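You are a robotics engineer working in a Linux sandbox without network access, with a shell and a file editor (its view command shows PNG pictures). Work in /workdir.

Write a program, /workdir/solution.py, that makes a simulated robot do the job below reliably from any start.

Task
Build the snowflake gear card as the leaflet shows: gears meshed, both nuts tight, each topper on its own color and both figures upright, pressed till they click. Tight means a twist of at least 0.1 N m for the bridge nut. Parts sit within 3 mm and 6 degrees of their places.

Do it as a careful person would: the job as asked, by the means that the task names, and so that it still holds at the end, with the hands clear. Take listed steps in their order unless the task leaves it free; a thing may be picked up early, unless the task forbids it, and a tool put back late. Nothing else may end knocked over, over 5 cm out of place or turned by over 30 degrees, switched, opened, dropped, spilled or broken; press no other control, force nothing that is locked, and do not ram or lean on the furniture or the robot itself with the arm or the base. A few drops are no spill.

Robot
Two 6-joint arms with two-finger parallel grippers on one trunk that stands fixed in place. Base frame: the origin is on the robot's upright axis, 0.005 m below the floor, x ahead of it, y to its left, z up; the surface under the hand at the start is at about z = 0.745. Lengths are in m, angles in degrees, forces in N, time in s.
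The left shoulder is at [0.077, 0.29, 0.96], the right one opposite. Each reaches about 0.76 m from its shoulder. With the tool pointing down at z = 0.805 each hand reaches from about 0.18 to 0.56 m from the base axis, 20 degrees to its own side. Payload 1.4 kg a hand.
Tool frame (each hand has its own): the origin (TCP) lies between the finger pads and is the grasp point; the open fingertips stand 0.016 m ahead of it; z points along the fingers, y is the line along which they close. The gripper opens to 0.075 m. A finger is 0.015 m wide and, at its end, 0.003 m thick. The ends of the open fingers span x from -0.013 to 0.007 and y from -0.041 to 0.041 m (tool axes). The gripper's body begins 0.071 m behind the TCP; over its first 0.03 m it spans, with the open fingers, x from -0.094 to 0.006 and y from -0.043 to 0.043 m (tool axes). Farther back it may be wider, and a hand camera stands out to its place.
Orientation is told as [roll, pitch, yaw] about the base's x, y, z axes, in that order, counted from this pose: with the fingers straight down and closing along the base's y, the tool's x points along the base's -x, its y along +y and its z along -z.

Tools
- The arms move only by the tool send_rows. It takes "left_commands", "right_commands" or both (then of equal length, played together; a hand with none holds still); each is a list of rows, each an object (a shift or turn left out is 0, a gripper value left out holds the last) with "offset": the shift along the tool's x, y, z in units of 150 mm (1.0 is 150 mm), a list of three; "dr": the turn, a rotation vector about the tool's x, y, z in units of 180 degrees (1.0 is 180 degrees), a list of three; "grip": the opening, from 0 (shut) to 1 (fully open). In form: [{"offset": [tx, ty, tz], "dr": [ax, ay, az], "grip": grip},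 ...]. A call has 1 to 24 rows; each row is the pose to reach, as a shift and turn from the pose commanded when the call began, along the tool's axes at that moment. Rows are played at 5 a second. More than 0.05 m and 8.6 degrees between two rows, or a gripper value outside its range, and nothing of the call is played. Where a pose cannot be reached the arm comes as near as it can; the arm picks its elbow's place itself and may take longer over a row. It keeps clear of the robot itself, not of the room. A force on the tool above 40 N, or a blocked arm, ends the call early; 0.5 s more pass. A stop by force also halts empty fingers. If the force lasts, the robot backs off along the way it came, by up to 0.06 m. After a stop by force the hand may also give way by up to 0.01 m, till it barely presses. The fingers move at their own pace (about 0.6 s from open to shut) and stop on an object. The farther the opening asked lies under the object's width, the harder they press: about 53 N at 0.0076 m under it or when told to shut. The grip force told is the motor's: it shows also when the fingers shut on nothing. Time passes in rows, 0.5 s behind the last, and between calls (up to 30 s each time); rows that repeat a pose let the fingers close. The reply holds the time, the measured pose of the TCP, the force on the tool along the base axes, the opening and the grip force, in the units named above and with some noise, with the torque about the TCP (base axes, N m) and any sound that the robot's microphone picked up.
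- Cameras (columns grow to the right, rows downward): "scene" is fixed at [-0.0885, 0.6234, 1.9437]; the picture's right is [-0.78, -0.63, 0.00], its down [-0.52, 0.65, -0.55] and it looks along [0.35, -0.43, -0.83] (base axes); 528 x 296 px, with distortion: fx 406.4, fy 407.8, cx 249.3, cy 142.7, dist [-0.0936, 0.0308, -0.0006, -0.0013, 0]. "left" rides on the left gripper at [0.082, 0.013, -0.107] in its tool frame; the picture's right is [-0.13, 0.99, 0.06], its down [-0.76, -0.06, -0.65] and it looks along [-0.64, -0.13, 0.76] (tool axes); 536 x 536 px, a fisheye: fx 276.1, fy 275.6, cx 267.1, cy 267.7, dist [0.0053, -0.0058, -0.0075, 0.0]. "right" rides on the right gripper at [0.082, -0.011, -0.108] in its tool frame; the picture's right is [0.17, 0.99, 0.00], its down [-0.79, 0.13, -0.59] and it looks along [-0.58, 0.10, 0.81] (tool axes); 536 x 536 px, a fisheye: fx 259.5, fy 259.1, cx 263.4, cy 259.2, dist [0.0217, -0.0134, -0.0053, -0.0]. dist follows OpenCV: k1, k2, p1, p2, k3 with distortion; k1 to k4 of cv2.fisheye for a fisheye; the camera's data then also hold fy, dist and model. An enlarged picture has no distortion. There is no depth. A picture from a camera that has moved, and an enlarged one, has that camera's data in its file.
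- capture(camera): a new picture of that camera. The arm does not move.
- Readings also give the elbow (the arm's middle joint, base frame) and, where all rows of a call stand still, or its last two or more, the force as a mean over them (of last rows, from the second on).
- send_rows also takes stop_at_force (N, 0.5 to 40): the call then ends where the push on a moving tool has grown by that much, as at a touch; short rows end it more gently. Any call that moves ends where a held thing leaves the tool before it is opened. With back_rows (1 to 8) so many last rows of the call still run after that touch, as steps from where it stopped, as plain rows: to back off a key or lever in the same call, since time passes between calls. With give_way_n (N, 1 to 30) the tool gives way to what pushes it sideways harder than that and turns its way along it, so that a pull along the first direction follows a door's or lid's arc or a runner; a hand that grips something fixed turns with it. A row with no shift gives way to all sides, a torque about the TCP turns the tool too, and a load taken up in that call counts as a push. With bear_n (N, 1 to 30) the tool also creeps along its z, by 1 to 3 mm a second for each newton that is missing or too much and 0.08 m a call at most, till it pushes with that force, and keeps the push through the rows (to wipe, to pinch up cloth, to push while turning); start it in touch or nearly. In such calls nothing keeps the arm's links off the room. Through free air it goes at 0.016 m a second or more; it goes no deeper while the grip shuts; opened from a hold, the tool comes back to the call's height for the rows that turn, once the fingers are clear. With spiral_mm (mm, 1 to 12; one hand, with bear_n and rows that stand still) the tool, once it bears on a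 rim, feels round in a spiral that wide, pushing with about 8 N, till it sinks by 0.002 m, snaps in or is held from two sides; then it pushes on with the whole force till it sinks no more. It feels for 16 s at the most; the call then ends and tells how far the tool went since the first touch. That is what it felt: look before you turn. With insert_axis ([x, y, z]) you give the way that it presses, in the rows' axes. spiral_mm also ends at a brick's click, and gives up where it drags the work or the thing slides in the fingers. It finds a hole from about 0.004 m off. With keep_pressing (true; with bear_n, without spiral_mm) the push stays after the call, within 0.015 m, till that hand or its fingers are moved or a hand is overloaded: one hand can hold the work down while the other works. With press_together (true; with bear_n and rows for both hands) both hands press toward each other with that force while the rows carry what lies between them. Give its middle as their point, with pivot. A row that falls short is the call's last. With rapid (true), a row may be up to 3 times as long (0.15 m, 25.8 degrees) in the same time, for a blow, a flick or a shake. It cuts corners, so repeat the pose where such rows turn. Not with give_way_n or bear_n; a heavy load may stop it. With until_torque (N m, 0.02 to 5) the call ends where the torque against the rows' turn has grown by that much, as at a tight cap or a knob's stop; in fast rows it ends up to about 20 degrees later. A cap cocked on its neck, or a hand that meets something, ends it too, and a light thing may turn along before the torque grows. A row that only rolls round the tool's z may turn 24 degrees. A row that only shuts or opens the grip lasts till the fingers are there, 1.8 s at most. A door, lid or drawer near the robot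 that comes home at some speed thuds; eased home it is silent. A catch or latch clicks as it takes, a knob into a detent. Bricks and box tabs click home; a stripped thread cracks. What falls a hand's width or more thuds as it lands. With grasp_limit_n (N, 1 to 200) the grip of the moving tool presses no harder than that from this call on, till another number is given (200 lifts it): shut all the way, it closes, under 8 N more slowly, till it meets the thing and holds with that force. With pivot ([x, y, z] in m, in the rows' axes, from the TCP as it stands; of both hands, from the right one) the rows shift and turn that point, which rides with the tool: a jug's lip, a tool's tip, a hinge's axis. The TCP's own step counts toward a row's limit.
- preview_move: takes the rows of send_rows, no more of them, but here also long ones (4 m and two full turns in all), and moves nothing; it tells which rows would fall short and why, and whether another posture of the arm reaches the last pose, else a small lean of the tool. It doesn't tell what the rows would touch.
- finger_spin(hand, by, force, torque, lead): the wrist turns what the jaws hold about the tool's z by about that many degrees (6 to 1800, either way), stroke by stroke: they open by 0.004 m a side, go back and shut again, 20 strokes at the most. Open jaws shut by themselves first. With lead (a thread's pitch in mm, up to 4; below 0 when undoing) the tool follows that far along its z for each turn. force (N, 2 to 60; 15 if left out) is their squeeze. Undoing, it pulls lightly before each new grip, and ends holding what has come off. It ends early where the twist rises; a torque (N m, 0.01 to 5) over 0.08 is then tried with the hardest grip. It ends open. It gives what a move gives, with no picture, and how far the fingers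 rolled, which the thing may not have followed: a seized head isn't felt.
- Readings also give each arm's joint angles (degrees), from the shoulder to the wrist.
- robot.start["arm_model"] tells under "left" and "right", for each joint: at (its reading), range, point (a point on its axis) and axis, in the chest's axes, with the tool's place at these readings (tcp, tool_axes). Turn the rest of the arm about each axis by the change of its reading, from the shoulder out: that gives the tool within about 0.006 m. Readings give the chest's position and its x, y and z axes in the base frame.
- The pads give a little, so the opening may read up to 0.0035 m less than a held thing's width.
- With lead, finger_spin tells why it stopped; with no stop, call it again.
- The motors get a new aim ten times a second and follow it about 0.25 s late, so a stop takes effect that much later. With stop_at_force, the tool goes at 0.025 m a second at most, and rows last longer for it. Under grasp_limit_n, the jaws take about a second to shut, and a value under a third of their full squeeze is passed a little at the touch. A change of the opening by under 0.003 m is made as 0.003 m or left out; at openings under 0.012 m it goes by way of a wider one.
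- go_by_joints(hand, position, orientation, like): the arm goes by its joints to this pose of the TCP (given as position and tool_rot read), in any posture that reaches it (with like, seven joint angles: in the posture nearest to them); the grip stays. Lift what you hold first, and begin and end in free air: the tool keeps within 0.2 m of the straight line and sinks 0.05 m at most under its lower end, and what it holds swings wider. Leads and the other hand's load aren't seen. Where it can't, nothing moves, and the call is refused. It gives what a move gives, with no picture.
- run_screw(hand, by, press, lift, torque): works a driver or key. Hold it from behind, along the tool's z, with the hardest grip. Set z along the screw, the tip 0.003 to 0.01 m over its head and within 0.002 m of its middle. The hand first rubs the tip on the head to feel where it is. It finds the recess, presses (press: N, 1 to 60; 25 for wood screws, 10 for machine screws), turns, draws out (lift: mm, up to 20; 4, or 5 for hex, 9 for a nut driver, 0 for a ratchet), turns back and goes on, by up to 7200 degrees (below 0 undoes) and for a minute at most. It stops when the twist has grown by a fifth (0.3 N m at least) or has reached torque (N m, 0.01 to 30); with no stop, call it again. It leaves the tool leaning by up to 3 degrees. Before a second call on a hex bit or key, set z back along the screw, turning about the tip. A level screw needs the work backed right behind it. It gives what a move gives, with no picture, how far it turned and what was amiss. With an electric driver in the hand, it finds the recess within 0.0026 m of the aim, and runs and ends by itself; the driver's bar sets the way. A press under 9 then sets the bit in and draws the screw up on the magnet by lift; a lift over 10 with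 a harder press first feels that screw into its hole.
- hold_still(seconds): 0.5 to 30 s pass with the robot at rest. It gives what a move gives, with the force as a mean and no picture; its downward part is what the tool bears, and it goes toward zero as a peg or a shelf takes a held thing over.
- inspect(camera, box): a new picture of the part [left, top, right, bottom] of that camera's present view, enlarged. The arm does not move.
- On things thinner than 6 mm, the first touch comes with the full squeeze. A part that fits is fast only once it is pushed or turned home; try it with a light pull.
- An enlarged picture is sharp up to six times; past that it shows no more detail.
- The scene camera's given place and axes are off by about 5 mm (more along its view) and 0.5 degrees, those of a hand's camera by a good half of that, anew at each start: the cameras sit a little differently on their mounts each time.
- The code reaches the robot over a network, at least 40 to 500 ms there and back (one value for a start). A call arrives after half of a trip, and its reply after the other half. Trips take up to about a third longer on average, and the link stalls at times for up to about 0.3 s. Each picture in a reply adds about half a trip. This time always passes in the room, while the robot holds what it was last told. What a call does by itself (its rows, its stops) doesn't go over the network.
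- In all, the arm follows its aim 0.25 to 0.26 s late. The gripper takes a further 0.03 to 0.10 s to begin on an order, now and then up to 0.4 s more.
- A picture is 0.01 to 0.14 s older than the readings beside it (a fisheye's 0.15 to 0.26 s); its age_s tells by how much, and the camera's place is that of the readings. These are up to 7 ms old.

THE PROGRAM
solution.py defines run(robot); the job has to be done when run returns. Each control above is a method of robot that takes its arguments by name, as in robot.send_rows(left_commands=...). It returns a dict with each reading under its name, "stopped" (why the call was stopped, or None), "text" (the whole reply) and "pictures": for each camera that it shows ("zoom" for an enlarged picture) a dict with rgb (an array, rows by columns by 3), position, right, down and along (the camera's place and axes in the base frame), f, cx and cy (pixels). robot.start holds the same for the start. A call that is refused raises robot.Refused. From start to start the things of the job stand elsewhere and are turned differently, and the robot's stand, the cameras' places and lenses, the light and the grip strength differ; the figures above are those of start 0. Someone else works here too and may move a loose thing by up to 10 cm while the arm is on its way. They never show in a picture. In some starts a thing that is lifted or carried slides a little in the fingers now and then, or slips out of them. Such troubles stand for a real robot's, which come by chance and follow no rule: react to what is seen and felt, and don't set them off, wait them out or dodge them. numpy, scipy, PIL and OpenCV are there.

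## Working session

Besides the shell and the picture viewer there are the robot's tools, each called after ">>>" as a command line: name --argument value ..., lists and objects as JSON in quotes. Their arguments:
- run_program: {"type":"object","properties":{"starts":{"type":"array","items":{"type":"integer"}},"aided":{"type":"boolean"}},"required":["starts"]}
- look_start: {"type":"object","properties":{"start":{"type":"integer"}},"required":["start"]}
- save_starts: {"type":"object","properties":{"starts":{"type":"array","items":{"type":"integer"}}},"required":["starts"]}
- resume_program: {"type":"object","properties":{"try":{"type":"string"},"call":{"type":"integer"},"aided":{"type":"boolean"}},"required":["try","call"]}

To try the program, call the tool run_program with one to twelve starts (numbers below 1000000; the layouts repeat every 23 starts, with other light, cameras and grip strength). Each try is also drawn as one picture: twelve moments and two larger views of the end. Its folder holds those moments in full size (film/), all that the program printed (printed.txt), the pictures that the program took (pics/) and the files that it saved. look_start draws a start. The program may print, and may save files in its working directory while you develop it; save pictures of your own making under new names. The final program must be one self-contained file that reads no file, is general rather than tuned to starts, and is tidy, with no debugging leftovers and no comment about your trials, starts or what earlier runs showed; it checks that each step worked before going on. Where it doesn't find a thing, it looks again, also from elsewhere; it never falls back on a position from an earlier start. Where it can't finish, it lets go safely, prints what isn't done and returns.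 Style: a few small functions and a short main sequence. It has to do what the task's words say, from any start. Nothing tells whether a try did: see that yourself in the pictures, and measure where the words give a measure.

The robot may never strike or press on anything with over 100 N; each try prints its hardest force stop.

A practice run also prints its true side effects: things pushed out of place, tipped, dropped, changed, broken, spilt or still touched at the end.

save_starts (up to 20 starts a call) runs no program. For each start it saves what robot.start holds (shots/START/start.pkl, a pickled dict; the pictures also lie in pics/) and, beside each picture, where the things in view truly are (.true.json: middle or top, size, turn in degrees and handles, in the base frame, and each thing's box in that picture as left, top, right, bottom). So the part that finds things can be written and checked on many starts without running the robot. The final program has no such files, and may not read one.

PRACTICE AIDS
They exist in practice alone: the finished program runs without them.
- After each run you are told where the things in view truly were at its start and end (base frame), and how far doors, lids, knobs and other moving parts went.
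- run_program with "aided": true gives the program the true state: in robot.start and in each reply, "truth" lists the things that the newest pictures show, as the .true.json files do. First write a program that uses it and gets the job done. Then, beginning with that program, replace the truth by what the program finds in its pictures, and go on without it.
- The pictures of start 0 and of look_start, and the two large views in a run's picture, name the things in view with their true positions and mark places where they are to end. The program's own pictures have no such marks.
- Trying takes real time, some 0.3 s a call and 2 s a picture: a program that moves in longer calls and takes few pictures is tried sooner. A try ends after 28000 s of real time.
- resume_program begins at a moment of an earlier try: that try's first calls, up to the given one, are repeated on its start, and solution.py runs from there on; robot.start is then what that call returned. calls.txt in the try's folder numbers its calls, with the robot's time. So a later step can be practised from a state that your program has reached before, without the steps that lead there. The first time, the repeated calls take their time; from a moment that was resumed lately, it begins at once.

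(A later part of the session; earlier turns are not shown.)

>>> run_program --starts '[0,1,2,3,4,5,6,7,8,9,10,11]' --aided true

```text
start 0: the program ran to its end; ended at 2019 s after 1153 calls; force stops 0; side effects: none; picture: runs/032_start0/film.png
truly, at the start (base frame, m): red gear middle [0.393, 0.148, 0.764], turned 86.0 degrees; green gear middle [0.304, 0.402, 0.764], turned 102.0 degrees; yellow gear middle [0.456, 0.251, 0.764], turned 113.0 degrees; blue gear middle [0.593, 0.381, 0.764], turned 57.0 degrees; pink gear middle [0.535, 0.237, 0.764], turned 17.0 degrees; teal gear middle [0.435, 0.361, 0.764], turned -36.0 degrees; steel spacer middle [0.416, 0.417, 0.751], turned -76.0 degrees; steel spacer middle [0.462, -0.218, 0.757], turned -163.0 degrees; white bridge strip middle [0.342, -0.079, 0.761], turned -84.0 degrees; red snowflake topper middle [0.424, -0.196, 0.763], turned -26.0 degrees; green snowflake topper middle [0.6, 0.055, 0.757], turned -173.0 degrees; yellow snowflake topper middle [0.362, 0.095, 0.757], turned -108.0 degrees; blue snowflake topper middle [0.535, -0.215, 0.757], turned 169.0 degrees; pink snowflake topper middle [0.588, -0.033, 0.757], turned 84.0 degrees; teal snowflake topper middle [0.601, -0.239, 0.757], turned -85.0 degrees; bridge nut middle [0.416, -0.253, 0.757], turned -5.0 degrees
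truly, at the end (base frame, m): red gear middle [0.49, -0.167, 0.781], turned 172.0 degrees; green gear middle [0.503, -0.204, 0.781], turned 43.0 degrees; yellow gear middle [0.541, -0.217, 0.777], turned 151.0 degrees; blue gear middle [0.556, -0.256, 0.777], turned 32.0 degrees; pink gear middle [0.595, -0.271, 0.773], turned 69.0 degrees; steel spacer middle [0.455, -0.144, 0.778], turned -97.0 degrees; white bridge strip middle [0.55, -0.238, 0.779], turned -45.0 degrees; red snowflake topper middle [0.423, -0.234, 0.765], turned -117.0 degrees; green snowflake topper middle [0.639, -0.138, 0.751], turned 1.0 degrees; yellow snowflake topper middle [0.362, 0.095, 0.757], turned -108.0 degrees; blue snowflake topper middle [0.557, -0.255, 0.791], turned -117.0 degrees; pink snowflake topper middle [0.596, -0.271, 0.787], turned 176.0 degrees; teal snowflake topper middle [0.61, -0.308, 0.787], turned -18.0 degrees; bridge nut middle [0.646, -0.333, 0.78], turned -75.0 degrees; bridge nut middle [0.456, -0.143, 0.795], turned 37.0 degrees; snowy back panel middle [0.53, -0.258, 0.779], turned -45.0 degrees
Stopped: the part is not where it was. Not done: blue topper, yellow topper, green topper, red topper, gingerbread man, mug.

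start 1: the program ran to its end; ended at 1935 s after 1032 calls; force stops 0; side effects: none; picture: runs/032_start1/film.png
truly, at the start (base frame, m): red gear middle [0.262, 0.05, 0.755], turned 82.0 degrees; green gear middle [0.579, 0.308, 0.755], turned -68.0 degrees; yellow gear middle [0.309, 0.191, 0.755], turned 65.0 degrees; blue gear middle [0.514, 0.27, 0.755], turned 107.0 degrees; pink gear middle [0.58, 0.258, 0.755], turned -64.0 degrees; teal gear middle [0.434, 0.311, 0.755], turned 51.0 degrees; steel spacer middle [0.349, 0.264, 0.749], turned -113.0 degrees; steel spacer middle [0.351, -0.206, 0.749], turned -90.0 degrees; white bridge strip middle [0.259, -0.193, 0.745], turned 92.0 degrees; red snowflake topper middle [0.486, -0.2, 0.754], turned 57.0 degrees; green snowflake topper middle [0.57, -0.128, 0.748], turned -74.0 degrees; yellow snowflake topper middle [0.572, -0.28, 0.748], turned -95.0 degrees; blue snowflake topper middle [0.524, -0.281, 0.748], turned 17.0 degrees; pink snowflake topper middle [0.463, -0.308, 0.748], turned -158.0 degrees; teal snowflake topper middle [0.586, -0.214, 0.748], turned 51.0 degrees; bridge nut middle [0.323, 0.023, 0.749], turned 77.0 degrees
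truly, at the end (base frame, m): green gear middle [0.516, -0.303, 0.76], turned -112.0 degrees; blue gear middle [0.539, -0.366, 0.76], turned 90.0 degrees; pink gear middle [0.564, -0.395, 0.76], turned -75.0 degrees; teal gear middle [0.56, -0.429, 0.76], turned 26.0 degrees; steel spacer middle [0.581, -0.464, 0.754], turned -106.0 degrees; white bridge strip middle [0.54, -0.35, 0.762], turned -71.0 degrees; red snowflake topper middle [0.521, -0.268, 0.778], turned 102.0 degrees; green snowflake topper middle [0.516, -0.303, 0.773], turned 8.0 degrees; yellow snowflake topper middle [0.541, -0.329, 0.773], turned -45.0 degrees; blue snowflake topper middle [0.539, -0.366, 0.773], turned 101.0 degrees; pink snowflake topper middle [0.564, -0.394, 0.773], turned -112.0 degrees; teal snowflake topper middle [0.56, -0.429, 0.773], turned 74.0 degrees; bridge nut middle [0.501, -0.236, 0.77], turned 36.0 degrees; bridge nut middle [0.58, -0.464, 0.77], turned 99.0 degrees; gingerbread figure middle [0.455, -0.294, 0.754], turned -69.0 degrees; cocoa mug figure middle [0.266, 0.144, 0.748], turned 33.0 degrees
Stopped: it is nowhere to be seen. Not done: gingerbread man, mug.

start 2: the program ran to its end; ended at 1444 s after 771 calls; force stops 0; side effects: none; picture: runs/032_start2/film.png
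truly, at the start (base frame, m): red gear middle [0.451, 0.15, 0.765], turned 33.0 degrees; green gear middle [0.508, 0.347, 0.763], turned -106.0 degrees; yellow gear middle [0.417, 0.29, 0.765], turned 10.0 degrees; blue gear middle [0.516, 0.213, 0.765], turned 125.0 degrees; pink gear middle [0.601, 0.3, 0.765], turned 154.0 degrees; teal gear middle [0.315, 0.268, 0.765], turned -15.0 degrees; steel spacer middle [0.367, 0.053, 0.759], turned -89.0 degrees; steel spacer middle [0.534, -0.296, 0.759], turned -133.0 degrees; white bridge strip middle [0.4, -0.203, 0.762], turned -89.0 degrees; red snowflake topper middle [0.556, -0.185, 0.764], turned 156.0 degrees; green snowflake topper middle [0.635, 0.021, 0.759], turned -118.0 degrees; yellow snowflake topper middle [0.647, -0.249, 0.759], turned -79.0 degrees; blue snowflake topper middle [0.699, -0.308, 0.753], turned 167.0 degrees; pink snowflake topper middle [0.371, -0.366, 0.759], turned 170.0 degrees; teal snowflake topper middle [0.637, -0.297, 0.759], turned -137.0 degrees; bridge nut middle [0.561, -0.336, 0.759], turned -58.0 degrees
truly, at the end (base frame, m): red gear middle [0.561, 0.065, 0.77], turned 44.0 degrees; green gear middle [0.547, 0.033, 0.77], turned -151.0 degrees; yellow gear middle [0.564, 0.002, 0.77], turned -12.0 degrees; blue gear middle [0.551, -0.032, 0.77], turned 92.0 degrees; pink gear middle [0.567, -0.065, 0.77], turned 108.0 degrees; teal gear middle [0.554, -0.097, 0.77], turned -64.0 degrees; white bridge strip middle [0.558, -0.018, 0.772], turned -87.0 degrees; red snowflake topper middle [0.556, -0.186, 0.764], turned 156.0 degrees; green snowflake topper middle [0.635, 0.021, 0.759], turned -118.0 degrees; yellow snowflake topper middle [0.647, -0.249, 0.759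], turned -79.0 degrees; blue snowflake topper middle [0.699, -0.308, 0.753], turned 167.0 degrees; pink snowflake topper middle [0.371, -0.366, 0.759], turned 170.0 degrees; teal snowflake topper middle [0.637, -0.297, 0.759], turned -137.0 degrees; bridge nut middle [0.551, 0.1, 0.78], turned -17.0 degrees; bridge nut middle [0.575, -0.354, 0.759], turned -124.0 degrees; gingerbread figure middle [0.507, -0.333, 0.758], turned -52.0 degrees
Stopped: the card is not to be seen. Not done: tightening the left nut, right nut, tightening the right nut, teal topper, pink topper, blue topper, yellow topper, green topper, red topper, gingerbread man, mug.

start 3: the program ran to its end; ended at 1166 s after 571 calls; force stops 0; side effects: none; picture: runs/032_start3/film.png
truly, at the start (base frame, m): red gear middle [0.441, 0.217, 0.759], turned 9.0 degrees; green gear middle [0.496, 0.302, 0.759], turned -83.0 degrees; yellow gear middle [0.324, 0.017, 0.757], turned -87.0 degrees; blue gear middle [0.591, 0.303, 0.759], turned 26.0 degrees; pink gear middle [0.624, 0.189, 0.759], turned -70.0 degrees; teal gear middle [0.406, 0.319, 0.759], turned -58.0 degrees; steel spacer middle [0.337, 0.309, 0.752], turned -34.0 degrees; steel spacer middle [0.428, -0.272, 0.752], turned -27.0 degrees; white bridge strip middle [0.389, -0.011, 0.757], turned 98.0 degrees; red snowflake topper middle [0.451, -0.039, 0.758], turned -167.0 degrees; green snowflake topper middle [0.681, -0.095, 0.752], turned -160.0 degrees; yellow snowflake topper middle [0.579, -0.219, 0.752], turned 108.0 degrees; blue snowflake topper middle [0.368, -0.246, 0.752], turned -149.0 degrees; pink snowflake topper middle [0.607, -0.297, 0.752], turned 57.0 degrees; teal snowflake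 topper middle [0.724, -0.289, 0.746], turned -173.0 degrees; bridge nut middle [0.473, -0.319, 0.752], turned -171.0 degrees
truly, at the end (base frame, m): red gear middle [0.571, 0.102, 0.765], turned 14.0 degrees; green gear middle [0.558, 0.065, 0.765], turned -105.0 degrees; yellow gear middle [0.579, 0.031, 0.765], turned -68.0 degrees; blue gear middle [0.567, -0.008, 0.765], turned -4.0 degrees; pink gear middle [0.587, -0.045, 0.765], turned -83.0 degrees; teal gear middle [0.575, -0.081, 0.765], turned -83.0 degrees; steel spacer middle [0.558, 0.141, 0.758], turned -1.0 degrees; steel spacer middle [0.588, -0.123, 0.758], turned -26.0 degrees; white bridge strip middle [0.485, 0.18, 0.748], turned 6.0 degrees; red snowflake topper middle [0.451, -0.039, 0.758], turned -167.0 degrees; green snowflake topper middle [0.681, -0.095, 0.752], turned -160.0 degrees; yellow snowflake topper middle [0.579, -0.219, 0.752], turned 108.0 degrees; blue snowflake topper middle [0.368, -0.246, 0.752], turned -149.0 degrees; pink snowflake topper middle [0.607, -0.297, 0.752], turned 57.0 degrees; teal snowflake topper middle [0.724, -0.289, 0.746], turned -173.0 degrees; bridge nut middle [0.474, -0.319, 0.752], turned -171.0 degrees
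Stopped: the card is not to be seen. Not done: bridge strip, left nut, tightening the left nut, right nut, tightening the right nut, teal topper, pink topper, blue topper, yellow topper, green topper, red topper, gingerbread man, mug.

start 4: the program ran to its end; ended at 640 s after 326 calls; force stops 0; side effects: none; picture: runs/032_start4/film.png
truly, at the start (base frame, m): red gear middle [0.311, 0.322, 0.759], turned 178.0 degrees; green gear middle [0.368, 0.354, 0.757], turned -163.0 degrees; yellow gear middle [0.486, 0.318, 0.759], turned 68.0 degrees; blue gear middle [0.566, 0.219, 0.759], turned 60.0 degrees; pink gear middle [0.724, 0.319, 0.753], turned 169.0 degrees; teal gear middle [0.438, 0.342, 0.758], turned 175.0 degrees; steel spacer middle [0.446, 0.247, 0.753], turned -89.0 degrees; steel spacer middle [0.371, -0.367, 0.747], turned -122.0 degrees; white bridge strip middle [0.343, -0.003, 0.759], turned 71.0 degrees; red snowflake topper middle [0.451, -0.274, 0.758], turned 42.0 degrees; green snowflake topper middle [0.378, -0.28, 0.753], turned 11.0 degrees; yellow snowflake topper middle [0.684, -0.226, 0.747], turned 178.0 degrees; blue snowflake topper middle [0.587, -0.304, 0.753], turned -74.0 degrees; pink snowflake topper middle [0.595, -0.222, 0.753], turned 89.0 degrees; teal snowflake topper middle [0.536, -0.314, 0.753], turned -139.0 degrees; bridge nut middle [0.471, -0.186, 0.753], turned -29.0 degrees
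truly, at the end (base frame, m): red gear middle [0.54, 0.087, 0.765], turned -157.0 degrees; green gear middle [0.523, 0.054, 0.765], turned 142.0 degrees; yellow gear middle [0.539, 0.018, 0.765], turned 14.0 degrees; blue gear middle [0.522, -0.018, 0.765], turned 28.0 degrees; pink gear middle [0.724, 0.319, 0.753], turned 169.0 degrees; teal gear middle [0.461, 0.386, 0.753], turned 162.0 degrees; steel spacer middle [0.446, 0.247, 0.753], turned -89.0 degrees; steel spacer middle [0.371, -0.367, 0.747], turned -122.0 degrees; white bridge strip middle [0.343, -0.003, 0.759], turned 71.0 degrees; red snowflake topper middle [0.451, -0.274, 0.758], turned 42.0 degrees; green snowflake topper middle [0.378, -0.281, 0.753], turned 11.0 degrees; yellow snowflake topper middle [0.684, -0.226, 0.747], turned 178.0 degrees; blue snowflake topper middle [0.587, -0.304, 0.753], turned -74.0 degrees; pink snowflake topper middle [0.595, -0.222, 0.753], turned 89.0 degrees; teal snowflake topper middle [0.536, -0.314, 0.753], turned -139.0 degrees; bridge nut middle [0.471, -0.186, 0.753], turned -30.0 degrees
Stopped: the part cannot be taken. Not done: pink gear, teal gear, left spacer, right spacer, bridge strip, left nut, tightening the left nut, right nut, tightening the right nut, teal topper, pink topper, blue topper, yellow topper, green topper, red topper, gingerbread man, mug.

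start 5: the program ran to its end; ended at 1367 s after 800 calls; force stops 0; side effects: none; picture: runs/032_start5/film.png
truly, at the start (base frame, m): red gear middle [0.467, 0.252, 0.752], turned 40.0 degrees; green gear middle [0.332, 0.338, 0.752], turned 102.0 degrees; yellow gear middle [0.57, 0.355, 0.75], turned 130.0 degrees; blue gear middle [0.531, 0.197, 0.752], turned -82.0 degrees; pink gear middle [0.596, 0.04, 0.752], turned 80.0 degrees; teal gear middle [0.333, 0.215, 0.752], turned -17.0 degrees; steel spacer middle [0.383, 0.049, 0.745], turned 95.0 degrees; steel spacer middle [0.303, -0.137, 0.745], turned 153.0 degrees; white bridge strip middle [0.334, -0.109, 0.75], turned -88.0 degrees; red snowflake topper middle [0.35, -0.327, 0.751], turned -7.0 degrees; green snowflake topper middle [0.544, -0.187, 0.745], turned 69.0 degrees; yellow snowflake topper middle [0.641, -0.349, 0.74], turned -139.0 degrees; blue snowflake topper middle [0.548, -0.228, 0.745], turned 36.0 degrees; pink snowflake topper middle [0.406, -0.357, 0.745], turned -100.0 degrees; teal snowflake topper middle [0.711, -0.287, 0.74], turned 146.0 degrees; bridge nut middle [0.293, -0.202, 0.745], turned 67.0 degrees
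truly, at the end (base frame, m): red gear middle [0.511, 0.076, 0.757], turned 41.0 degrees; green gear middle [0.495, 0.044, 0.757], turned 15.0 degrees; yellow gear middle [0.509, 0.01, 0.757], turned 73.0 degrees; blue gear middle [0.494, -0.025, 0.757], turned -109.0 degrees; pink gear middle [0.509, -0.061, 0.757], turned 48.0 degrees; teal gear middle [0.493, -0.094, 0.757], turned -67.0 degrees; steel spacer middle [0.503, 0.114, 0.751], turned 131.0 degrees; white bridge strip middle [0.501, -0.01, 0.759], turned -91.0 degrees; red snowflake topper middle [0.51, 0.076, 0.775], turned 74.0 degrees; green snowflake topper middle [0.495, 0.044, 0.77], turned 139.0 degrees; yellow snowflake topper middle [0.509, 0.01, 0.77], turned -100.0 degrees; blue snowflake topper middle [0.494, -0.025, 0.77], turned 89.0 degrees; pink snowflake topper middle [0.509, -0.061, 0.77], turned -56.0 degrees; teal snowflake topper middle [0.493, -0.094, 0.77], turned 179.0 degrees; bridge nut middle [0.5, -0.134, 0.767], turned -147.0 degrees; bridge nut middle [0.503, 0.114, 0.767], turned -55.0 degrees
The card is built.

start 6: the program ran to its end; ended at 1451 s after 810 calls; force stops 0; side effects: none; picture: runs/032_start6/film.png
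truly, at the start (base frame, m): red gear middle [0.349, -0.061, 0.764], turned 148.0 degrees; green gear middle [0.325, 0.248, 0.764], turned -174.0 degrees; yellow gear middle [0.394, 0.265, 0.764], turned 58.0 degrees; blue gear middle [0.587, 0.323, 0.764], turned -179.0 degrees; pink gear middle [0.629, 0.209, 0.764], turned 42.0 degrees; teal gear middle [0.495, 0.336, 0.764], turned 149.0 degrees; steel spacer middle [0.332, 0.316, 0.757], turned -89.0 degrees; steel spacer middle [0.54, -0.342, 0.755], turned 99.0 degrees; white bridge strip middle [0.398, 0.009, 0.763], turned -79.0 degrees; red snowflake topper middle [0.338, -0.119, 0.757], turned 25.0 degrees; green snowflake topper middle [0.635, 0.109, 0.757], turned 144.0 degrees; yellow snowflake topper middle [0.61, -0.192, 0.757], turned 81.0 degrees; blue snowflake topper middle [0.369, -0.269, 0.757], turned 155.0 degrees; pink snowflake topper middle [0.641, -0.228, 0.757], turned -150.0 degrees; teal snowflake topper middle [0.65, -0.128, 0.757], turned -160.0 degrees; bridge nut middle [0.344, -0.197, 0.753], turned -166.0 degrees
truly, at the end (base frame, m): red gear middle [0.565, 0.112, 0.77], turned 179.0 degrees; green gear middle [0.553, 0.075, 0.77], turned -146.0 degrees; yellow gear middle [0.574, 0.04, 0.77], turned 22.0 degrees; blue gear middle [0.562, 0.0, 0.77], turned 158.0 degrees; pink gear middle [0.584, -0.038, 0.77], turned 27.0 degrees; teal gear middle [0.57, -0.076, 0.77], turned 109.0 degrees; white bridge strip middle [0.568, 0.018, 0.772], turned -83.0 degrees; red snowflake topper middle [0.339, -0.118, 0.757], turned 25.0 degrees; green snowflake topper middle [0.635, 0.109, 0.757], turned 144.0 degrees; yellow snowflake topper middle [0.61, -0.192, 0.757], turned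 81.0 degrees; blue snowflake topper middle [0.369, -0.269, 0.757], turned 155.0 degrees; pink snowflake topper middle [0.642, -0.228, 0.757], turned -150.0 degrees; teal snowflake topper middle [0.651, -0.127, 0.757], turned -160.0 degrees; bridge nut middle [0.552, 0.153, 0.781], turned -24.0 degrees; bridge nut middle [0.427, -0.25, 0.757], turned 136.0 degrees; gingerbread figure middle [0.445, -0.308, 0.756], turned -49.0 degrees
Stopped: the card is not to be seen. Not done: tightening the left nut, right nut, tightening the right nut, teal topper, pink topper, blue topper, yellow topper, green topper, red topper, gingerbread man, mug.

start 7: the program ran to its end; ended at 1798 s after 1071 calls; force stops 0; side effects: none; picture: runs/032_start7/film.png
truly, at the start (base frame, m): red gear middle [0.616, 0.434, 0.761], turned 149.0 degrees; green gear middle [0.436, 0.25, 0.763], turned 4.0 degrees; yellow gear middle [0.311, 0.091, 0.763], turned -174.0 degrees; blue gear middle [0.703, 0.369, 0.758], turned 138.0 degrees; pink gear middle [0.514, 0.278, 0.763], turned -72.0 degrees; teal gear middle [0.484, 0.383, 0.763], turned 116.0 degrees; steel spacer middle [0.287, 0.417, 0.751], turned -123.0 degrees; steel spacer middle [0.302, -0.166, 0.757], turned -147.0 degrees; white bridge strip middle [0.402, -0.228, 0.761], turned -3.0 degrees; red snowflake topper middle [0.384, 0.047, 0.762], turned -33.0 degrees; green snowflake topper middle [0.592, -0.085, 0.757], turned 31.0 degrees; yellow snowflake topper middle [0.343, -0.114, 0.757], turned 76.0 degrees; blue snowflake topper middle [0.528, -0.276, 0.757], turned 141.0 degrees; pink snowflake topper middle [0.58, -0.173, 0.757], turned 62.0 degrees; teal snowflake topper middle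 [0.605, 0.033, 0.757], turned 137.0 degrees; bridge nut middle [0.396, 0.097, 0.757], turned 139.0 degrees
truly, at the end (base frame, m): red gear middle [0.536, 0.156, 0.769], turned 101.0 degrees; green gear middle [0.52, 0.122, 0.769], turned -2.0 degrees; yellow gear middle [0.536, 0.087, 0.769], turned -167.0 degrees; blue gear middle [0.52, 0.051, 0.769], turned 109.0 degrees; teal gear middle [0.52, -0.021, 0.769], turned 102.0 degrees; steel spacer middle [0.529, -0.062, 0.763], turned -134.0 degrees; white bridge strip middle [0.528, 0.067, 0.771], turned -90.0 degrees; red snowflake topper middle [0.385, 0.047, 0.762], turned -33.0 degrees; green snowflake topper middle [0.592, -0.085, 0.757], turned 31.0 degrees; yellow snowflake topper middle [0.343, -0.114, 0.757], turned 76.0 degrees; blue snowflake topper middle [0.514, 0.047, 0.783], turned 151.0 degrees; pink snowflake topper middle [0.537, 0.013, 0.783], turned 80.0 degrees; teal snowflake topper middle [0.52, -0.021, 0.783], turned 84.0 degrees; bridge nut middle [0.528, 0.196, 0.779], turned 75.0 degrees; bridge nut middle [0.529, -0.062, 0.779], turned -38.0 degrees; gingerbread figure middle [0.458, -0.239, 0.756], turned 56.0 degrees
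Stopped: it is nowhere to be seen. Not done: blue topper, yellow topper, green topper, red topper, gingerbread man, mug.

start 8: the program ran to its end; ended at 2188 s after 1151 calls; force stops 1, the hardest at 54 N; side effects: none; picture: runs/032_start8/film.png
truly, at the start (base frame, m): red gear middle [0.226, 0.255, 0.752], turned -58.0 degrees; green gear middle [0.353, 0.274, 0.752], turned 83.0 degrees; yellow gear middle [0.455, 0.394, 0.752], turned -125.0 degrees; blue gear middle [0.507, 0.325, 0.752], turned -72.0 degrees; pink gear middle [0.484, 0.251, 0.752], turned 30.0 degrees; teal gear middle [0.214, 0.142, 0.752], turned -83.0 degrees; steel spacer middle [0.41, 0.331, 0.746], turned 52.0 degrees; steel spacer middle [0.309, -0.014, 0.746], turned -92.0 degrees; white bridge strip middle [0.267, 0.063, 0.752], turned 89.0 degrees; red snowflake topper middle [0.317, 0.055, 0.751], turned 26.0 degrees; green snowflake topper middle [0.584, -0.211, 0.74], turned -121.0 degrees; yellow snowflake topper middle [0.512, -0.156, 0.746], turned -113.0 degrees; blue snowflake topper middle [0.504, -0.197, 0.746], turned 78.0 degrees; pink snowflake topper middle [0.332, -0.231, 0.746], turned -159.0 degrees; teal snowflake topper middle [0.491, -0.265, 0.746], turned -65.0 degrees; bridge nut middle [0.337, -0.174, 0.746], turned -126.0 degrees
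truly, at the end (base frame, m): red gear middle [0.453, -0.241, 0.76], turned -130.0 degrees; green gear middle [0.44, -0.277, 0.759], turned 139.0 degrees; blue gear middle [0.449, -0.349, 0.757], turned -58.0 degrees; teal gear middle [0.458, -0.422, 0.755], turned 9.0 degrees; steel spacer middle [0.44, -0.201, 0.755], turned 63.0 degrees; white bridge strip middle [0.455, -0.332, 0.759], turned -83.0 degrees; red snowflake topper middle [0.315, 0.054, 0.751], turned 24.0 degrees; green snowflake topper middle [0.44, -0.277, 0.772], turned -1.0 degrees; yellow snowflake topper middle [0.461, -0.311, 0.772], turned -132.0 degrees; blue snowflake topper middle [0.449, -0.35, 0.77], turned -148.0 degrees; pink snowflake topper middle [0.471, -0.386, 0.769], turned -173.0 degrees; teal snowflake topper middle [0.457, -0.422, 0.768], turned 18.0 degrees; bridge nut middle [0.44, -0.202, 0.771], turned 117.0 degrees; bridge nut middle [0.471, -0.463, 0.764], turned -45.0 degrees; gingerbread figure middle [0.188, -0.449, 0.739], turned 148.0 degrees; cocoa mug figure middle [0.242, 0.364, 0.745], turned -102.0 degrees
Stopped: it is nowhere to be seen. Not done: green topper, red topper, gingerbread man, mug.

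start 9: the program ran to its end; ended at 2024 s after 1022 calls; force stops 0; side effects: none; picture: runs/032_start9/film.png
truly, at the start (base frame, m): red gear middle [0.423, 0.323, 0.754], turned -112.0 degrees; green gear middle [0.483, 0.257, 0.754], turned 46.0 degrees; yellow gear middle [0.484, 0.187, 0.754], turned -104.0 degrees; blue gear middle [0.6, 0.323, 0.754], turned 82.0 degrees; pink gear middle [0.566, 0.181, 0.754], turned -104.0 degrees; teal gear middle [0.471, 0.36, 0.754], turned 4.0 degrees; steel spacer middle [0.39, 0.099, 0.748], turned -83.0 degrees; steel spacer middle [0.445, -0.214, 0.748], turned 114.0 degrees; white bridge strip middle [0.318, 0.179, 0.751], turned 98.0 degrees; red snowflake topper middle [0.348, -0.299, 0.753], turned -12.0 degrees; green snowflake topper middle [0.566, -0.186, 0.748], turned -72.0 degrees; yellow snowflake topper middle [0.492, -0.28, 0.748], turned 157.0 degrees; blue snowflake topper middle [0.578, -0.133, 0.748], turned 167.0 degrees; pink snowflake topper middle [0.434, -0.314, 0.748], turned -142.0 degrees; teal snowflake topper middle [0.572, -0.288, 0.748], turned 56.0 degrees; bridge nut middle [0.349, -0.109, 0.748], turned 83.0 degrees
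truly, at the end (base frame, m): red gear middle [0.501, -0.201, 0.759], turned 57.0 degrees; green gear middle [0.467, -0.203, 0.759], turned 57.0 degrees; yellow gear middle [0.446, -0.232, 0.759], turned 79.0 degrees; blue gear middle [0.41, -0.236, 0.759], turned 65.0 degrees; pink gear middle [0.387, -0.266, 0.759], turned 56.0 degrees; teal gear middle [0.353, -0.268, 0.759], turned 2.0 degrees; white bridge strip middle [0.426, -0.235, 0.761], turned -151.0 degrees; red snowflake topper middle [0.233, -0.367, 0.743], turned 98.0 degrees; green snowflake topper middle [0.567, -0.186, 0.748], turned -72.0 degrees; yellow snowflake topper middle [0.446, -0.232, 0.771], turned 29.0 degrees; blue snowflake topper middle [0.41, -0.236, 0.771], turned -120.0 degrees; pink snowflake topper middle [0.387, -0.266, 0.771], turned 109.0 degrees; teal snowflake topper middle [0.353, -0.268, 0.771], turned 110.0 degrees; bridge nut middle [0.528, -0.177, 0.768], turned 55.0 degrees; bridge nut middle [0.324, -0.294, 0.768], turned -113.0 degrees; gingerbread figure middle [0.206, -0.349, 0.741], turned 53.0 degrees
Stopped: the card is not to be seen. Not done: yellow topper, green topper, red topper, gingerbread man, mug.

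start 10: the program ran to its end; ended at 2644 s after 1432 calls; force stops 0; side effects: none; picture: runs/032_start10/film.png
truly, at the start (base frame, m): red gear middle [0.477, 0.322, 0.756], turned -9.0 degrees; green gear middle [0.595, 0.276, 0.756], turned 168.0 degrees; yellow gear middle [0.37, 0.044, 0.756], turned -7.0 degrees; blue gear middle [0.459, 0.165, 0.756], turned 69.0 degrees; pink gear middle [0.732, 0.261, 0.751], turned 18.0 degrees; teal gear middle [0.555, 0.165, 0.756], turned 22.0 degrees; steel spacer middle [0.467, 0.228, 0.75], turned 88.0 degrees; steel spacer middle [0.478, -0.219, 0.75], turned -168.0 degrees; white bridge strip middle [0.32, -0.055, 0.748], turned 88.0 degrees; red snowflake topper middle [0.426, -0.37, 0.755], turned -171.0 degrees; green snowflake topper middle [0.641, -0.151, 0.75], turned -8.0 degrees; yellow snowflake topper middle [0.656, 0.063, 0.75], turned 131.0 degrees; blue snowflake topper middle [0.59, -0.34, 0.75], turned 1.0 degrees; pink snowflake topper middle [0.34, -0.147, 0.748], turned 34.0 degrees; teal snowflake topper middle [0.635, -0.228, 0.75], turned -114.0 degrees; bridge nut middle [0.406, -0.162, 0.75], turned 46.0 degrees
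truly, at the end (base frame, m): red gear middle [0.46, -0.108, 0.772], turned 67.0 degrees; green gear middle [0.453, -0.143, 0.771], turned 87.0 degrees; yellow gear middle [0.477, -0.171, 0.769], turned 106.0 degrees; blue gear middle [0.47, -0.209, 0.768], turned -9.0 degrees; teal gear middle [0.488, -0.276, 0.765], turned -119.0 degrees; white bridge strip middle [0.474, -0.192, 0.77], turned -75.0 degrees; red snowflake topper middle [0.543, -0.35, 0.755], turned 86.0 degrees; green snowflake topper middle [0.643, -0.144, 0.75], turned -44.0 degrees; yellow snowflake topper middle [0.656, 0.063, 0.75], turned 131.0 degrees; blue snowflake topper middle [0.599, -0.346, 0.75], turned -1.0 degrees; pink snowflake topper middle [0.495, -0.241, 0.779], turned 83.0 degrees; teal snowflake topper middle [0.489, -0.276, 0.777], turned 119.0 degrees; bridge nut middle [0.506, -0.312, 0.772], turned 107.0 degrees; bridge nut middle [0.442, -0.073, 0.784], turned 148.0 degrees; gingerbread figure middle [0.367, -0.333, 0.75], turned 88.0 degrees; cocoa mug figure middle [0.354, 0.285, 0.75], turned -1.0 degrees
Stopped: the part does not go on. Not done: pink topper, blue topper, yellow topper, green topper, red topper, gingerbread man, mug.

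start 11: the program ran to its end; ended at 2218 s after 1125 calls; force stops 0; side effects: none; picture: runs/032_start11/film.png
truly, at the start (base frame, m): red gear middle [0.444, 0.279, 0.767], turned -111.0 degrees; green gear middle [0.581, 0.319, 0.767], turned 105.0 degrees; yellow gear middle [0.321, 0.36, 0.767], turned 142.0 degrees; blue gear middle [0.452, 0.342, 0.767], turned 165.0 degrees; pink gear middle [0.519, 0.219, 0.767], turned 37.0 degrees; teal gear middle [0.364, 0.26, 0.767], turned -111.0 degrees; steel spacer middle [0.23, 0.223, 0.761], turned -177.0 degrees; steel spacer middle [0.185, -0.221, 0.761], turned -146.0 degrees; white bridge strip middle [0.219, -0.039, 0.767], turned 81.0 degrees; red snowflake topper middle [0.315, -0.03, 0.766], turned -19.0 degrees; green snowflake topper middle [0.348, -0.221, 0.761], turned -4.0 degrees; yellow snowflake topper middle [0.507, -0.201, 0.761], turned 120.0 degrees; blue snowflake topper middle [0.506, -0.248, 0.761], turned 56.0 degrees; pink snowflake topper middle [0.441, -0.275, 0.761], turned 16.0 degrees; teal snowflake topper middle [0.503, -0.082, 0.761], turned -19.0 degrees; bridge nut middle [0.457, -0.332, 0.755], turned 37.0 degrees
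truly, at the end (base frame, m): red gear middle [0.432, -0.139, 0.773], turned -117.0 degrees; green gear middle [0.414, -0.169, 0.773], turned 65.0 degrees; blue gear middle [0.408, -0.237, 0.773], turned 116.0 degrees; teal gear middle [0.402, -0.304, 0.773], turned -139.0 degrees; white bridge strip middle [0.417, -0.223, 0.774], turned -95.0 degrees; red snowflake topper middle [0.29, -0.003, 0.766], turned 44.0 degrees; green snowflake topper middle [0.414, -0.169, 0.785], turned -17.0 degrees; yellow snowflake topper middle [0.426, -0.204, 0.785], turned 81.0 degrees; blue snowflake topper middle [0.408, -0.237, 0.785], turned -173.0 degrees; pink snowflake topper middle [0.421, -0.274, 0.785], turned 34.0 degrees; teal snowflake topper middle [0.402, -0.304, 0.785], turned -65.0 degrees; bridge nut middle [0.406, -0.344, 0.782], turned -160.0 degrees; bridge nut middle [0.428, -0.101, 0.782], turned 173.0 degrees; gingerbread figure middle [0.235, -0.098, 0.76], turned -58.0 degrees; cocoa mug figure middle [0.298, 0.127, 0.76], turned 76.0 degrees; snowy back panel middle [0.392, -0.22, 0.772], turned -95.0 degrees
Stopped: the card is not to be seen. Not done: green topper, red topper, gingerbread man, mug.
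```

```bash
cd /workdir && rm -rf runs/032*/pics && cat > tools/tr.sh <<'EOF'
#!/bin/bash
# troubles of a batch
for r in $(ls -d /workdir/runs/$1_start* | sort -V); do echo "## $(basename $r) $(stat -c %y $r/log.txt | cut -c12-16)"; awk '/=== STEP/{s=$4" "$5" "$6" "$7} /TROUBLE|Traceback|REFUSED|Error|TEXT (stopped|heard)/ && !/torque grew|heard: snap$/{print "["s"]",$0}' $r/log.txt | sed -E 's/ < persist:[0-9]+//; s/:[0-9]+//g; s/; the commanded pose is now the measured one//; s/ cpu\]/]/' | cut -c1-${W:-170} | head -${N:-6}; done
EOF
chmod +x tools/tr.sh; tools/tr.sh 032
```

```text
## 032_start0 18:28
[9 left nut] 321|568 TROUBLE 0 find_card < fit_part the card is not to be seen
[9 left nut] 351|628 TROUBLE 1 find_card < fit_part the card is not to be seen
[9 left nut] 384|700 TROUBLE 2 find_card < fit_part the card is not to be seen
[12 tightening the right] 670|1151 TROUBLE 0 play < grip < run_down < tighten out of reach
[15 blue topper] 781|1332 TROUBLE 0 fit_part the part does not click
[15 blue topper] 812|1396 TROUBLE 1 find_card < fit_part the card is not to be seen
## 032_start1 18:44
[19 gingerbread man] 759|1412 TROUBLE 0 fit_part the part does not click
[19 gingerbread man] 790|1477 TROUBLE 1 find_card < fit_part the card is not to be seen
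[19 gingerbread man] 820|1542 TROUBLE 2 find_card < fit_part the card is not to be seen
[19 gingerbread man] 850|1606 TROUBLE 3 find_card < fit_part the card is not to be seen
[19 gingerbread man] 851|1612 TEXT stopped in row 23 (right hand): the held thing left the tool
[19 gingerbread man] 866|1642 TROUBLE 4 sight < examine < clear_the_way < fit_part the part is not where it was
## 032_start2 18:14
[9 left nut] 304|528 TROUBLE 0 sight < pick < fit_part the part is not where it was
[9 left nut] 327|575 TROUBLE 1 find_card < fit_part the card is not to be seen
[9 left nut] 347|617 TROUBLE 2 sight < examine < clear_the_way < fit_part the part is not where it was
[9 left nut] 422|745 TROUBLE 3 find_card < fit_part the card is not to be seen
[9 left nut] 452|804 TROUBLE 4 find_card < fit_part the card is not to be seen
[10 tightening the left] 500|902 TROUBLE 0 find_card < nut_height < run_down < tighten the card is not to be seen
## 032_start3 17:46
[8 bridge strip] 316|638 TEXT stopped in row 6 (left hand): the held thing left the tool
[8 bridge strip] 318|640 TROUBLE 0 play < follow < glide < lift < pick < fit_part stopped in row 6 (left hand): the held thing left the tool
[8 bridge strip] 349|707 TROUBLE 1 fit_part the part does not sit right
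[8 bridge strip] 370|750 TROUBLE 2 find_card < fit_part the card is not to be seen
[8 bridge strip] 371|753 TEXT stopped in row 9 (left hand): the held thing left the tool
[8 bridge strip] 386|782 TROUBLE 3 sight < examine < clear_the_way < fit_part the part is not where it was
## 032_start4 17:28
[4 pink gear] 217|411 TROUBLE 0 pick < fit_part < fit_gear the part cannot be taken
[4 pink gear] 230|439 TROUBLE 1 pick < fit_part < fit_gear the part cannot be taken
[4 pink gear] 243|467 TROUBLE 2 pick < fit_part < fit_gear the part cannot be taken
[4 pink gear] 256|495 TROUBLE 3 pick < fit_part < fit_gear the part cannot be taken
[4 pink gear] 269|522 TROUBLE 4 pick < fit_part < fit_gear the part cannot be taken
[4 pink gear] 282|550 TROUBLE 5 pick < fit_part < fit_gear the part cannot be taken
## 032_start5 18:22
[12 tightening the right] 545|929 TROUBLE 0 nut_height < run_down < tighten the nut is not on its stud
## 032_start6 18:24
[8 bridge strip] 290|502 TROUBLE 0 find_card < fit_part the card is not to be seen
[8 bridge strip] 321|562 TROUBLE 1 find_card < fit_part the card is not to be seen
[8 bridge strip] 353|625 TROUBLE 2 find_card < fit_part the card is not to be seen
[10 tightening the left] 556|954 TROUBLE 0 find_card < nut_height < run_down < tighten the card is not to be seen
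[10 tightening the left] 589|1018 TROUBLE 1 find_card < nut_height < run_down < tighten the card is not to be seen
[10 tightening the left] 621|1081 TROUBLE 2 find_card < nut_height < run_down < tighten the card is not to be seen
## 032_start7 18:33
[8 bridge strip] 327|589 TROUBLE 0 find_card < fit_part the card is not to be seen
[10 tightening the left] 389|702 TROUBLE 0 find_card < hold_card < tighten the card is not to be seen
[13 teal topper] 717|1229 TROUBLE 0 find_card < fit_part the card is not to be seen
[15 blue topper] 793|1351 TROUBLE 0 find_card < slide_on < fit_part the card is not to be seen
[15 blue topper] 812|1390 TROUBLE 1 sight < examine < clear_the_way < fit_part the part is not where it was
[15 blue topper] 886|1505 TROUBLE 2 find_card < slide_on < fit_part the card is not to be seen
## 032_start8 18:59
[9 left nut] 329|660 TROUBLE 0 find_card < slide_on < fit_part the card is not to be seen
[10 tightening the left] 407|832 TROUBLE 0 find_card < hold_card < tighten the card is not to be seen
[17 green topper] 811|1549 TROUBLE 0 fit_part the part does not click
[17 green topper] 816|1561 TEXT stopped in row 1 (right hand): the force on the tool passed its limit at 54 N (the readings are from after the stop)
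[17 green topper] 852|1626 TROUBLE 1 fit_part the part does not click
[17 green topper] 894|1704 TROUBLE 2 fit_part the part does not click
## 032_start9 19:09
[16 yellow topper] 727|1415 TROUBLE 0 fit_part the part does not click
[16 yellow topper] 770|1506 TROUBLE 1 fit_part the part does not click
[16 yellow topper] 813|1595 TROUBLE 2 fit_part the part does not click
[16 yellow topper] 853|1672 TROUBLE 3 fit_part the part does not click
[16 yellow topper] 895|1754 TROUBLE 4 fit_part the part does not click
[16 yellow topper] 935|1829 TROUBLE 5 fit_part the part does not click
## 032_start10 19:19
[4 pink gear] 214|387 TROUBLE 0 fit_part < fit_gear the part does not sit right
[8 bridge strip] 322|585 TROUBLE 0 sight < examine < clear_the_way < fit_part the part is not where it was
[8 bridge strip] 398|726 TROUBLE 1 play < follow < swing < swing < travel < carry < fit_part out of reach
[8 bridge strip] 414|760 TROUBLE 2 sight < examine < clear_the_way < fit_part the part is not where it was
[8 bridge strip] 502|926 TEXT stopped in row 6 (left hand): the held thing left the tool
[8 bridge strip] 504|928 TROUBLE 3 play < follow < glide < lift < pick < fit_part stopped in row 6 (left hand): the held thing left the tool
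## 032_start11 19:00
[7 right spacer] 285|563 TROUBLE 0 sight < pick < fit_part the part is not where it was
[7 right spacer] 354|698 TROUBLE 1 look < pick < fit_part the part is not in the hand as it should be
[17 green topper] 818|1576 TROUBLE 0 fit_part the part does not click
[17 green topper] 861|1664 TROUBLE 1 fit_part the part does not click
[17 green topper] 904|1750 TROUBLE 2 fit_part the part does not click
[17 green topper] 945|1828 TROUBLE 3 fit_part the part does not click
```

```bash
cd /workdir && cat > tools/lg.sh <<'EOF'
#!/bin/bash
awk -F'|' -v a=$2 -v b=$3 '$1>=a && $1<=b' /workdir/runs/$1/log.txt | grep -vE "${4:-NOTHING}" | sed -E 's/\|[0-9]+//; s/  */ /g; s/\[ /[/g; s/ \]/]/g; s/ < persist:[0-9]+//; s/:[0-9]+//g; s/; the commanded pose is now the measured one//' | cut -c1-${W:-150}
EOF
chmod +x tools/lg.sh; tools/lg.sh 032_start0 760 783; echo; tools/lg.sh 032_start1 741 760; echo; for s in 0 1 5 7 8 9 10 11; do echo "s$s: $(awk '/=== STEP/{printf " | %s:",$4} /ON after/{printf " on%s",$4} /snap/{printf " SNAP"} / press /{printf " p%s",$3} /TROUBLE/{printf " T"}' runs/032_start$s/log.txt | cut -c1-420)"; done
```

```text
760 track 0.90 3 [-2.69 0.95 1.26] [-0.51 0.51 -0.09] tilt 0.8
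760 WAY topper 1.7 inf
760 PICK topper blue 1.7 right lean 20 [533.2 -215.97 752.35]
762 track 0.85 3 [-0.85 -0.03 0.1] [0.28 0.43 -0.14] tilt 0.7
764 lower 18 [-0.52 -0.14 0.04] bias [0. 0. 0.]
765 gripped 26.6 of 28.5 [-0.22 -0.11 0.25]
767 track 0.84 3 [0.77 0.5 0.71] [0.16 -0.31 0.05] tilt 0.5
767 seen [244.26 44.66 0.06] [-0.66 -0.16 113.]
767 carry 0.6
769 card 0.97 [-1.02 0.83 0.98] tilt 0.1
770 track 0.85 3 [0.02 0.09 -0.12] [0.2 0.02 0.15] tilt 0.5
770 seen [1.93 1.1 22.78] [0.2 0.56 -0.37]
772 card 0.95 [0.66 -0.02 0.43] tilt 0.1
773 track 0.89 3 [-0.02 -0.02 0.27] [-0.03 0.01 0.] tilt 0.1
773 seen [-1.74 -0.12 9.74] [0.12 0.07 0.2]
774 TEXT heard: snap
774 at [-0.6 -0.36 -0.92] 0.0
774 ON after 0
775 press 8 0
776 press 15 0
777 press 22 0
778 press 28 0
779 press 34 0
780 press 40 0
781 TROUBLE 0 fit_part the part does not click
781 carry 0.4
783 track 0.90 3 [-0.03 -0.2 0.06] [0.58 2.43 0.16] tilt 4.7
783 seen [2.44 -10.41 29.78] [1.42 4.44 0.12]

741 lower 16 [-0.01 -0.17 0.69] bias [0. 0. 0.]
742 gripped 26.8 of 28.7 [-1.04 -0.61 0.08]
744 track 0.78 5 [-0.98 1.18 -0.23] [0.31 0.49 -0.15] tilt 0.5
744 seen [218.95 -53.62 26.4] [0.06 0.24 68.74]
744 carry 0.8
746 card 0.71 [-1.74 0.48 0.42] tilt 0.6
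747 track 0.77 5 [0.25 -0.02 -0.28] [0.05 0.02 -0.04] tilt 0.5
747 seen [0.77 1.11 27.67] [-0.54 0.38 -0.22]
749 card 0.68 [-0.64 0.55 0.52] tilt 1.2
750 track 0.83 5 [-0.34 -0.08 0.28] [-0.24 -0.45 -0.09] tilt 0.2
750 seen [0.95 -0.38 12.28] [-1.1 -0.32 -0.25]
751 at [0.86 -1.3 3.16] -0.05
752 TEXT heard: snap
752 at [-1. 0.34 2.2] -0.15
752 ON after 0
753 press 8 0
754 press 15 0
755 press 22 0
756 press 28 0
757 press 34 0
758 press 40 0
759 TROUBLE 0 fit_part the part does not click
759 carry 0.2

s0:  | 0: on0 | 1: on1 | 2: on0 | 3: on0 | 4: on0 | 5: on0 | 6: on0 | 7: on1 | 8: on0 | 9: T T T on0 | 10: | 11: on0 | 12: T | 13: on0 SNAP p8 | 14: on0 SNAP p8 | 15: SNAP on0 p8 p15 p22 p28 p34 p40 T T T T T T T T
s1:  | 0: on0 | 1: on0 | 2: on1 | 3: on3 | 4: on0 | 5: on0 | 6: on2 | 7: on6 | 8: on0 | 9: on0 | 10: | 11: on0 | 12: | 13: on0 SNAP p8 | 14: on0 SNAP p8 | 15: on0 SNAP p8 | 16: on0 SNAP p8 | 17: on0 SNAP p8 | 18: on0 SNAP p8 | 19: SNAP on0 p8 p15 p22 p28 p34 p40 T T T T T
s5:  | 0: on0 | 1: on0 | 2: on1 | 3: on0 | 4: on1 | 5: on0 | 6: on0 | 7: on0 | 8: on0 | 9: on0 | 10: | 11: on0 | 12: T | 13: on0 SNAP p8 | 14: on0 SNAP p8 | 15: on0 SNAP p8 | 16: on0 SNAP p8 | 17: on0 SNAP p8 | 18: on2 SNAP p8 | 19: on0 SNAP p8 | 20: on0 SNAP p8
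s7:  | 0: on0 | 1: on2 | 2: on2 | 3: on0 | 4: on0 | 5: on0 | 6: on1 | 7: on3 | 8: T on0 | 9: on0 | 10: T | 11: on0 | 12: | 13: T on0 SNAP p8 | 14: on0 SNAP p8 | 15: T T T T
s8:  | 0: on0 | 1: on0 | 2: on0 | 3: on0 | 4: on0 | 5: on0 | 6: on0 | 7: on3 | 8: on1 | 9: T on7 | 10: T | 11: on1 | 12: | 13: on0 SNAP p8 | 14: on0 SNAP p8 | 15: on0 SNAP p8 | 16: on1 SNAP p8 | 17: SNAP on0 p8 p15 p22 p28 p34 p40 T on0 p8 p15 p22 p28 p34 p40 T on0 p8 p15 p22 p28 p34 p40 T T on0 p8 p15 p22 p28 p34 p40 T T
s9:  | 0: on0 | 1: on0 | 2: on3 | 3: on0 | 4: on3 | 5: on1 | 6: on2 | 7: on0 | 8: on0 | 9: on0 | 10: | 11: on0 | 12: | 13: on0 SNAP p8 | 14: on0 SNAP p8 | 15: on0 SNAP p8 | 16: SNAP on0 p8 p15 p22 p28 p34 p40 T on0 p8 p15 p22 p28 p34 p40 T on0 p8 p15 p22 p28 p34 p40 T on0 p8 p15 p22 p28 p34 p40 T on0 p8 p15 p22 p28 p34 p40 T on0 p8 p15 p22 p28 p34 p40 T T T
s10:  | 0: on0 | 1: on0 | 2: on0 | 3: on0 | 4: on2 T on1 | 5: on0 | 6: on1 | 7: on0 | 8: T T T T T T T on0 | 9: on0 | 10: | 11: on0 | 12: | 13: T on0 SNAP p8 | 14: SNAP on0 p8 p15 p22 p28 p34 p40 T on0 p8 p15 p22 p28 p34 p40 T on0 p8 p15 p22 p28 p34 p40 T on0 p8 p15 p22 p28 p34 p40 T T T T T
s11:  | 0: on0 | 1: on1 | 2: on2 | 3: on0 | 4: on1 | 5: on2 | 6: on1 | 7: T T on2 | 8: on0 | 9: on0 | 10: | 11: on0 | 12: | 13: on0 SNAP p8 | 14: on0 SNAP p8 | 15: on0 SNAP p8 | 16: on0 SNAP p8 | 17: SNAP on0 p8 p15 p22 p28 p34 p40 T on0 p8 p15 p22 p28 p34 p40 T on0 p8 p15 p22 p28 p34 p40 T on0 p8 p15 p22 p28 p34 p40 T T T T T
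```

```bash
cd /workdir && for s in 0 1 2 3 4 5 6 7 8 9 10 11; do grep -hE "CALIB|SURVEY" runs/032_start$s/log.txt | head -2 | sed -E "s/\['[a-z]+', '.*//; s/  */ /g" | tr '\n' ' '; echo; done; for s in 0 2 6 7 8; do echo "s$s: $(awk '/=== STEP/{printf " | %s:",$4} / card 0/{printf " %d",$3*100}' runs/032_start$s/log.txt | cut -c1-520)"; done; cd runs/032_start5; ls -l --time-style=full-iso state_* log.txt lib.py | awk '{print $7,$9}' | sort | cut -c1-5,19- | tr '\n' ' '
```

```text
57|111 CALIBRATED 1.3657156532703123 [491.18 53.02 760.8 ] 24 [0.57 1.77 4.52] 109|185 SURVEY [] {}  
56|126 CALIBRATED 1.2284333262126532 [463.63 -21.38 754.67] 24 [0.72 1.2 1.72] 108|211 SURVEY [] {}  
56|101 CALIBRATED 1.1946740048069646 [536.64 -19.71 765.49] 24 [0.5 0.89 1.21] 107|176 SURVEY [] {}  
56|117 CALIBRATED 1.3496603334209905 [546.78 7.66 757.5 ] 24 [0.71 0.92 1.29] 107|204 SURVEY [] {}  
57|115 CALIBRATED 1.3290248626486478 [507.06 -0.64 764.74] 24 [0.77 1.53 1.87] 108|194 SURVEY [] {}  
56|114 CALIBRATED 1.2566304855632189 [493.06 -10.59 748.48] 24 [0.68 1.09 1.23] 108|191 SURVEY [('nut', None)] {}  
56|99 CALIBRATED 1.3943817546632085 [539.49 17.14 762.1 ] 22 [0.58 0.86 1.48] 107|172 SURVEY [('nut', None)] {}  
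57|110 CALIBRATED 1.3081395314587994 [496.36 67.24 757.49] 24 [0.65 1.12 1.31] 109|184 SURVEY [] {'gingerbread man': -1}  
56|125 CALIBRATED 1.3385093515092947 [417.49 62.24 751.38] 24 [0.73 1.22 1.51] 108|214 SURVEY [] {}  
57|134 CALIBRATED 1.1982311469961473 [480.76 10.44 749.2 ] 24 [0.45 0.8 0.96] 109|225 SURVEY [] {}  
55|104 CALIBRATED 1.259378247247628 [545.62 -19.09 753.75] 24 [0.57 0.9 1.47] 106|184 SURVEY [('strip', None)] {'topper': -1}  
57|126 CALIBRATED 1.2405820640248064 [418.09 44.92 761.39] 24 [0.4 0.76 1.16] 109|217 SURVEY [] {'gingerbread man': -1}  
s0:  | 0: 97 98 | 1: 97 97 97 | 2: 95 96 | 3: 94 93 | 4: 88 93 | 5: 88 88 | 6: 96 96 | 7: 94 94 96 | 8: 71 84 | 9: 54 54 9 89 57 57 14 88 56 56 16 88 90 91 | 10: 72 88 89 91 91 91 90 91 90 91 91 91 91 91 91 90 | 11: 91 92 | 12: 73 97 94 95 93 92 96 94 93 95 93 94 94 95 94 88 73 99 93 99 | 13: 90 90 | 14: 86 86 | 15: 97 95 3 17 67 3 3 12 5 21 10 3 3 7 3 21 10 4 4 9 2 8 10 2 5 7 3 8 8 3 6 5 3 6 13 3 6 7 2 10 10 4 5 6 4 5 8 2 4 6
s2:  | 0: 95 97 | 1: 94 96 | 2: 92 90 | 3: 84 89 | 4: 87 86 90 | 5: 86 83 | 6: 96 97 93 | 7: 97 93 | 8: 83 91 | 9: 85 51 51 31 86 85 37 37 32 83 51 52 32 86 91 90 | 10: 84 86 56 56 34 83 82 86 57 59 35 83 81 86 62 61 35 81 82 86 57 57 34 84 82 86 71 78 66 66 63 63 39 83 80 86 67 66 76 67 66 67 66 67 64 65 35 77 83 87 66 66 63 63 32 82 80 87 67 64 63 34 84
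s6:  | 0: 95 95 | 1: 92 94 | 2: 91 93 | 3: 85 90 | 4: 95 83 84 | 5: 83 77 | 6: 95 95 | 7: 95 92 87 | 8: 61 61 9 92 62 62 7 91 65 65 5 91 67 89 89 | 9: 88 83 | 10: 74 87 86 87 88 88 87 86 88 87 87 86 87 86 87 88 86 88 88 54 54 44 64 64 41 71 72 87 87 55 56 13 65 65 41 71 72 87 70 54 54 45 64 64 39 72 73 87 86 56 56 45 64 64 39 73 71 86 87 56 56 12 64 65 40 72 74 87 79 55 55 11 64 64 40 73 72 88 87 56 56 13 64 64 41 73 71 87 82 55 55 13 65 65 39 74
s7:  | 0: 97 94 | 1: 97 98 98 98 | 2: 96 98 99 98 | 3: 91 78 | 4: 94 94 | 5: 81 88 | 6: 97 98 97 | 7: 99 99 97 99 96 | 8: 51 51 13 90 77 89 | 9: 90 90 | 10: 65 65 65 86 65 89 90 91 90 91 91 90 91 92 93 91 92 92 92 92 92 91 | 11: 90 89 | 12: 71 94 93 91 92 92 93 93 91 94 92 92 92 93 92 91 93 90 92 92 74 | 13: 60 60 59 86 88 84 | 14: 86 74 | 15: 64 65 65 64 64 64 79 82 73 64 63 64 82 80
s8:  | 0: 99 99 | 1: 96 97 | 2: 96 96 | 3: 95 97 | 4: 95 98 | 5: 97 99 | 6: 97 96 | 7: 98 98 99 99 99 | 8: 91 90 96 | 9: 88 64 64 13 89 89 91 89 89 90 91 90 90 91 | 10: 65 65 64 89 65 90 90 92 90 91 91 91 91 91 91 92 92 92 92 92 90 | 11: 90 92 92 | 12: 73 87 93 93 90 90 90 92 94 91 91 94 91 90 93 89 99 | 13: 97 96 | 14: 93 96 | 15: 93 92 | 16: 86 85 88 | 17: 81 86 2 10 78 96 96 9 26 42 5 5 10 15 95 95 22 26 46 2 5 9 1 1 8 8 31 66 4 4 80 39 90 86 86
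17:16 lib.py 17:20 state_108.pkl 17:21 state_128.pkl 17:21 state_148.pkl 17:23 state_173.pkl 17:24 state_193.pkl 17:25 state_218.pkl 17:26 state_240.pkl 17:27 state_262.pkl 17:28 state_283.pkl 17:29 state_302.pkl 17:30 state_325.pkl 17:50 state_444.pkl 17:51 state_463.pkl 18:12 state_602.pkl 18:13 state_625.pkl 18:13 state_646.pkl 18:15 state_669.pkl 18:16 state_692.pkl 18:17 state_713.pkl 18:19 state_745.pkl 18:20 state_768.pkl 18:22 log.txt 
```

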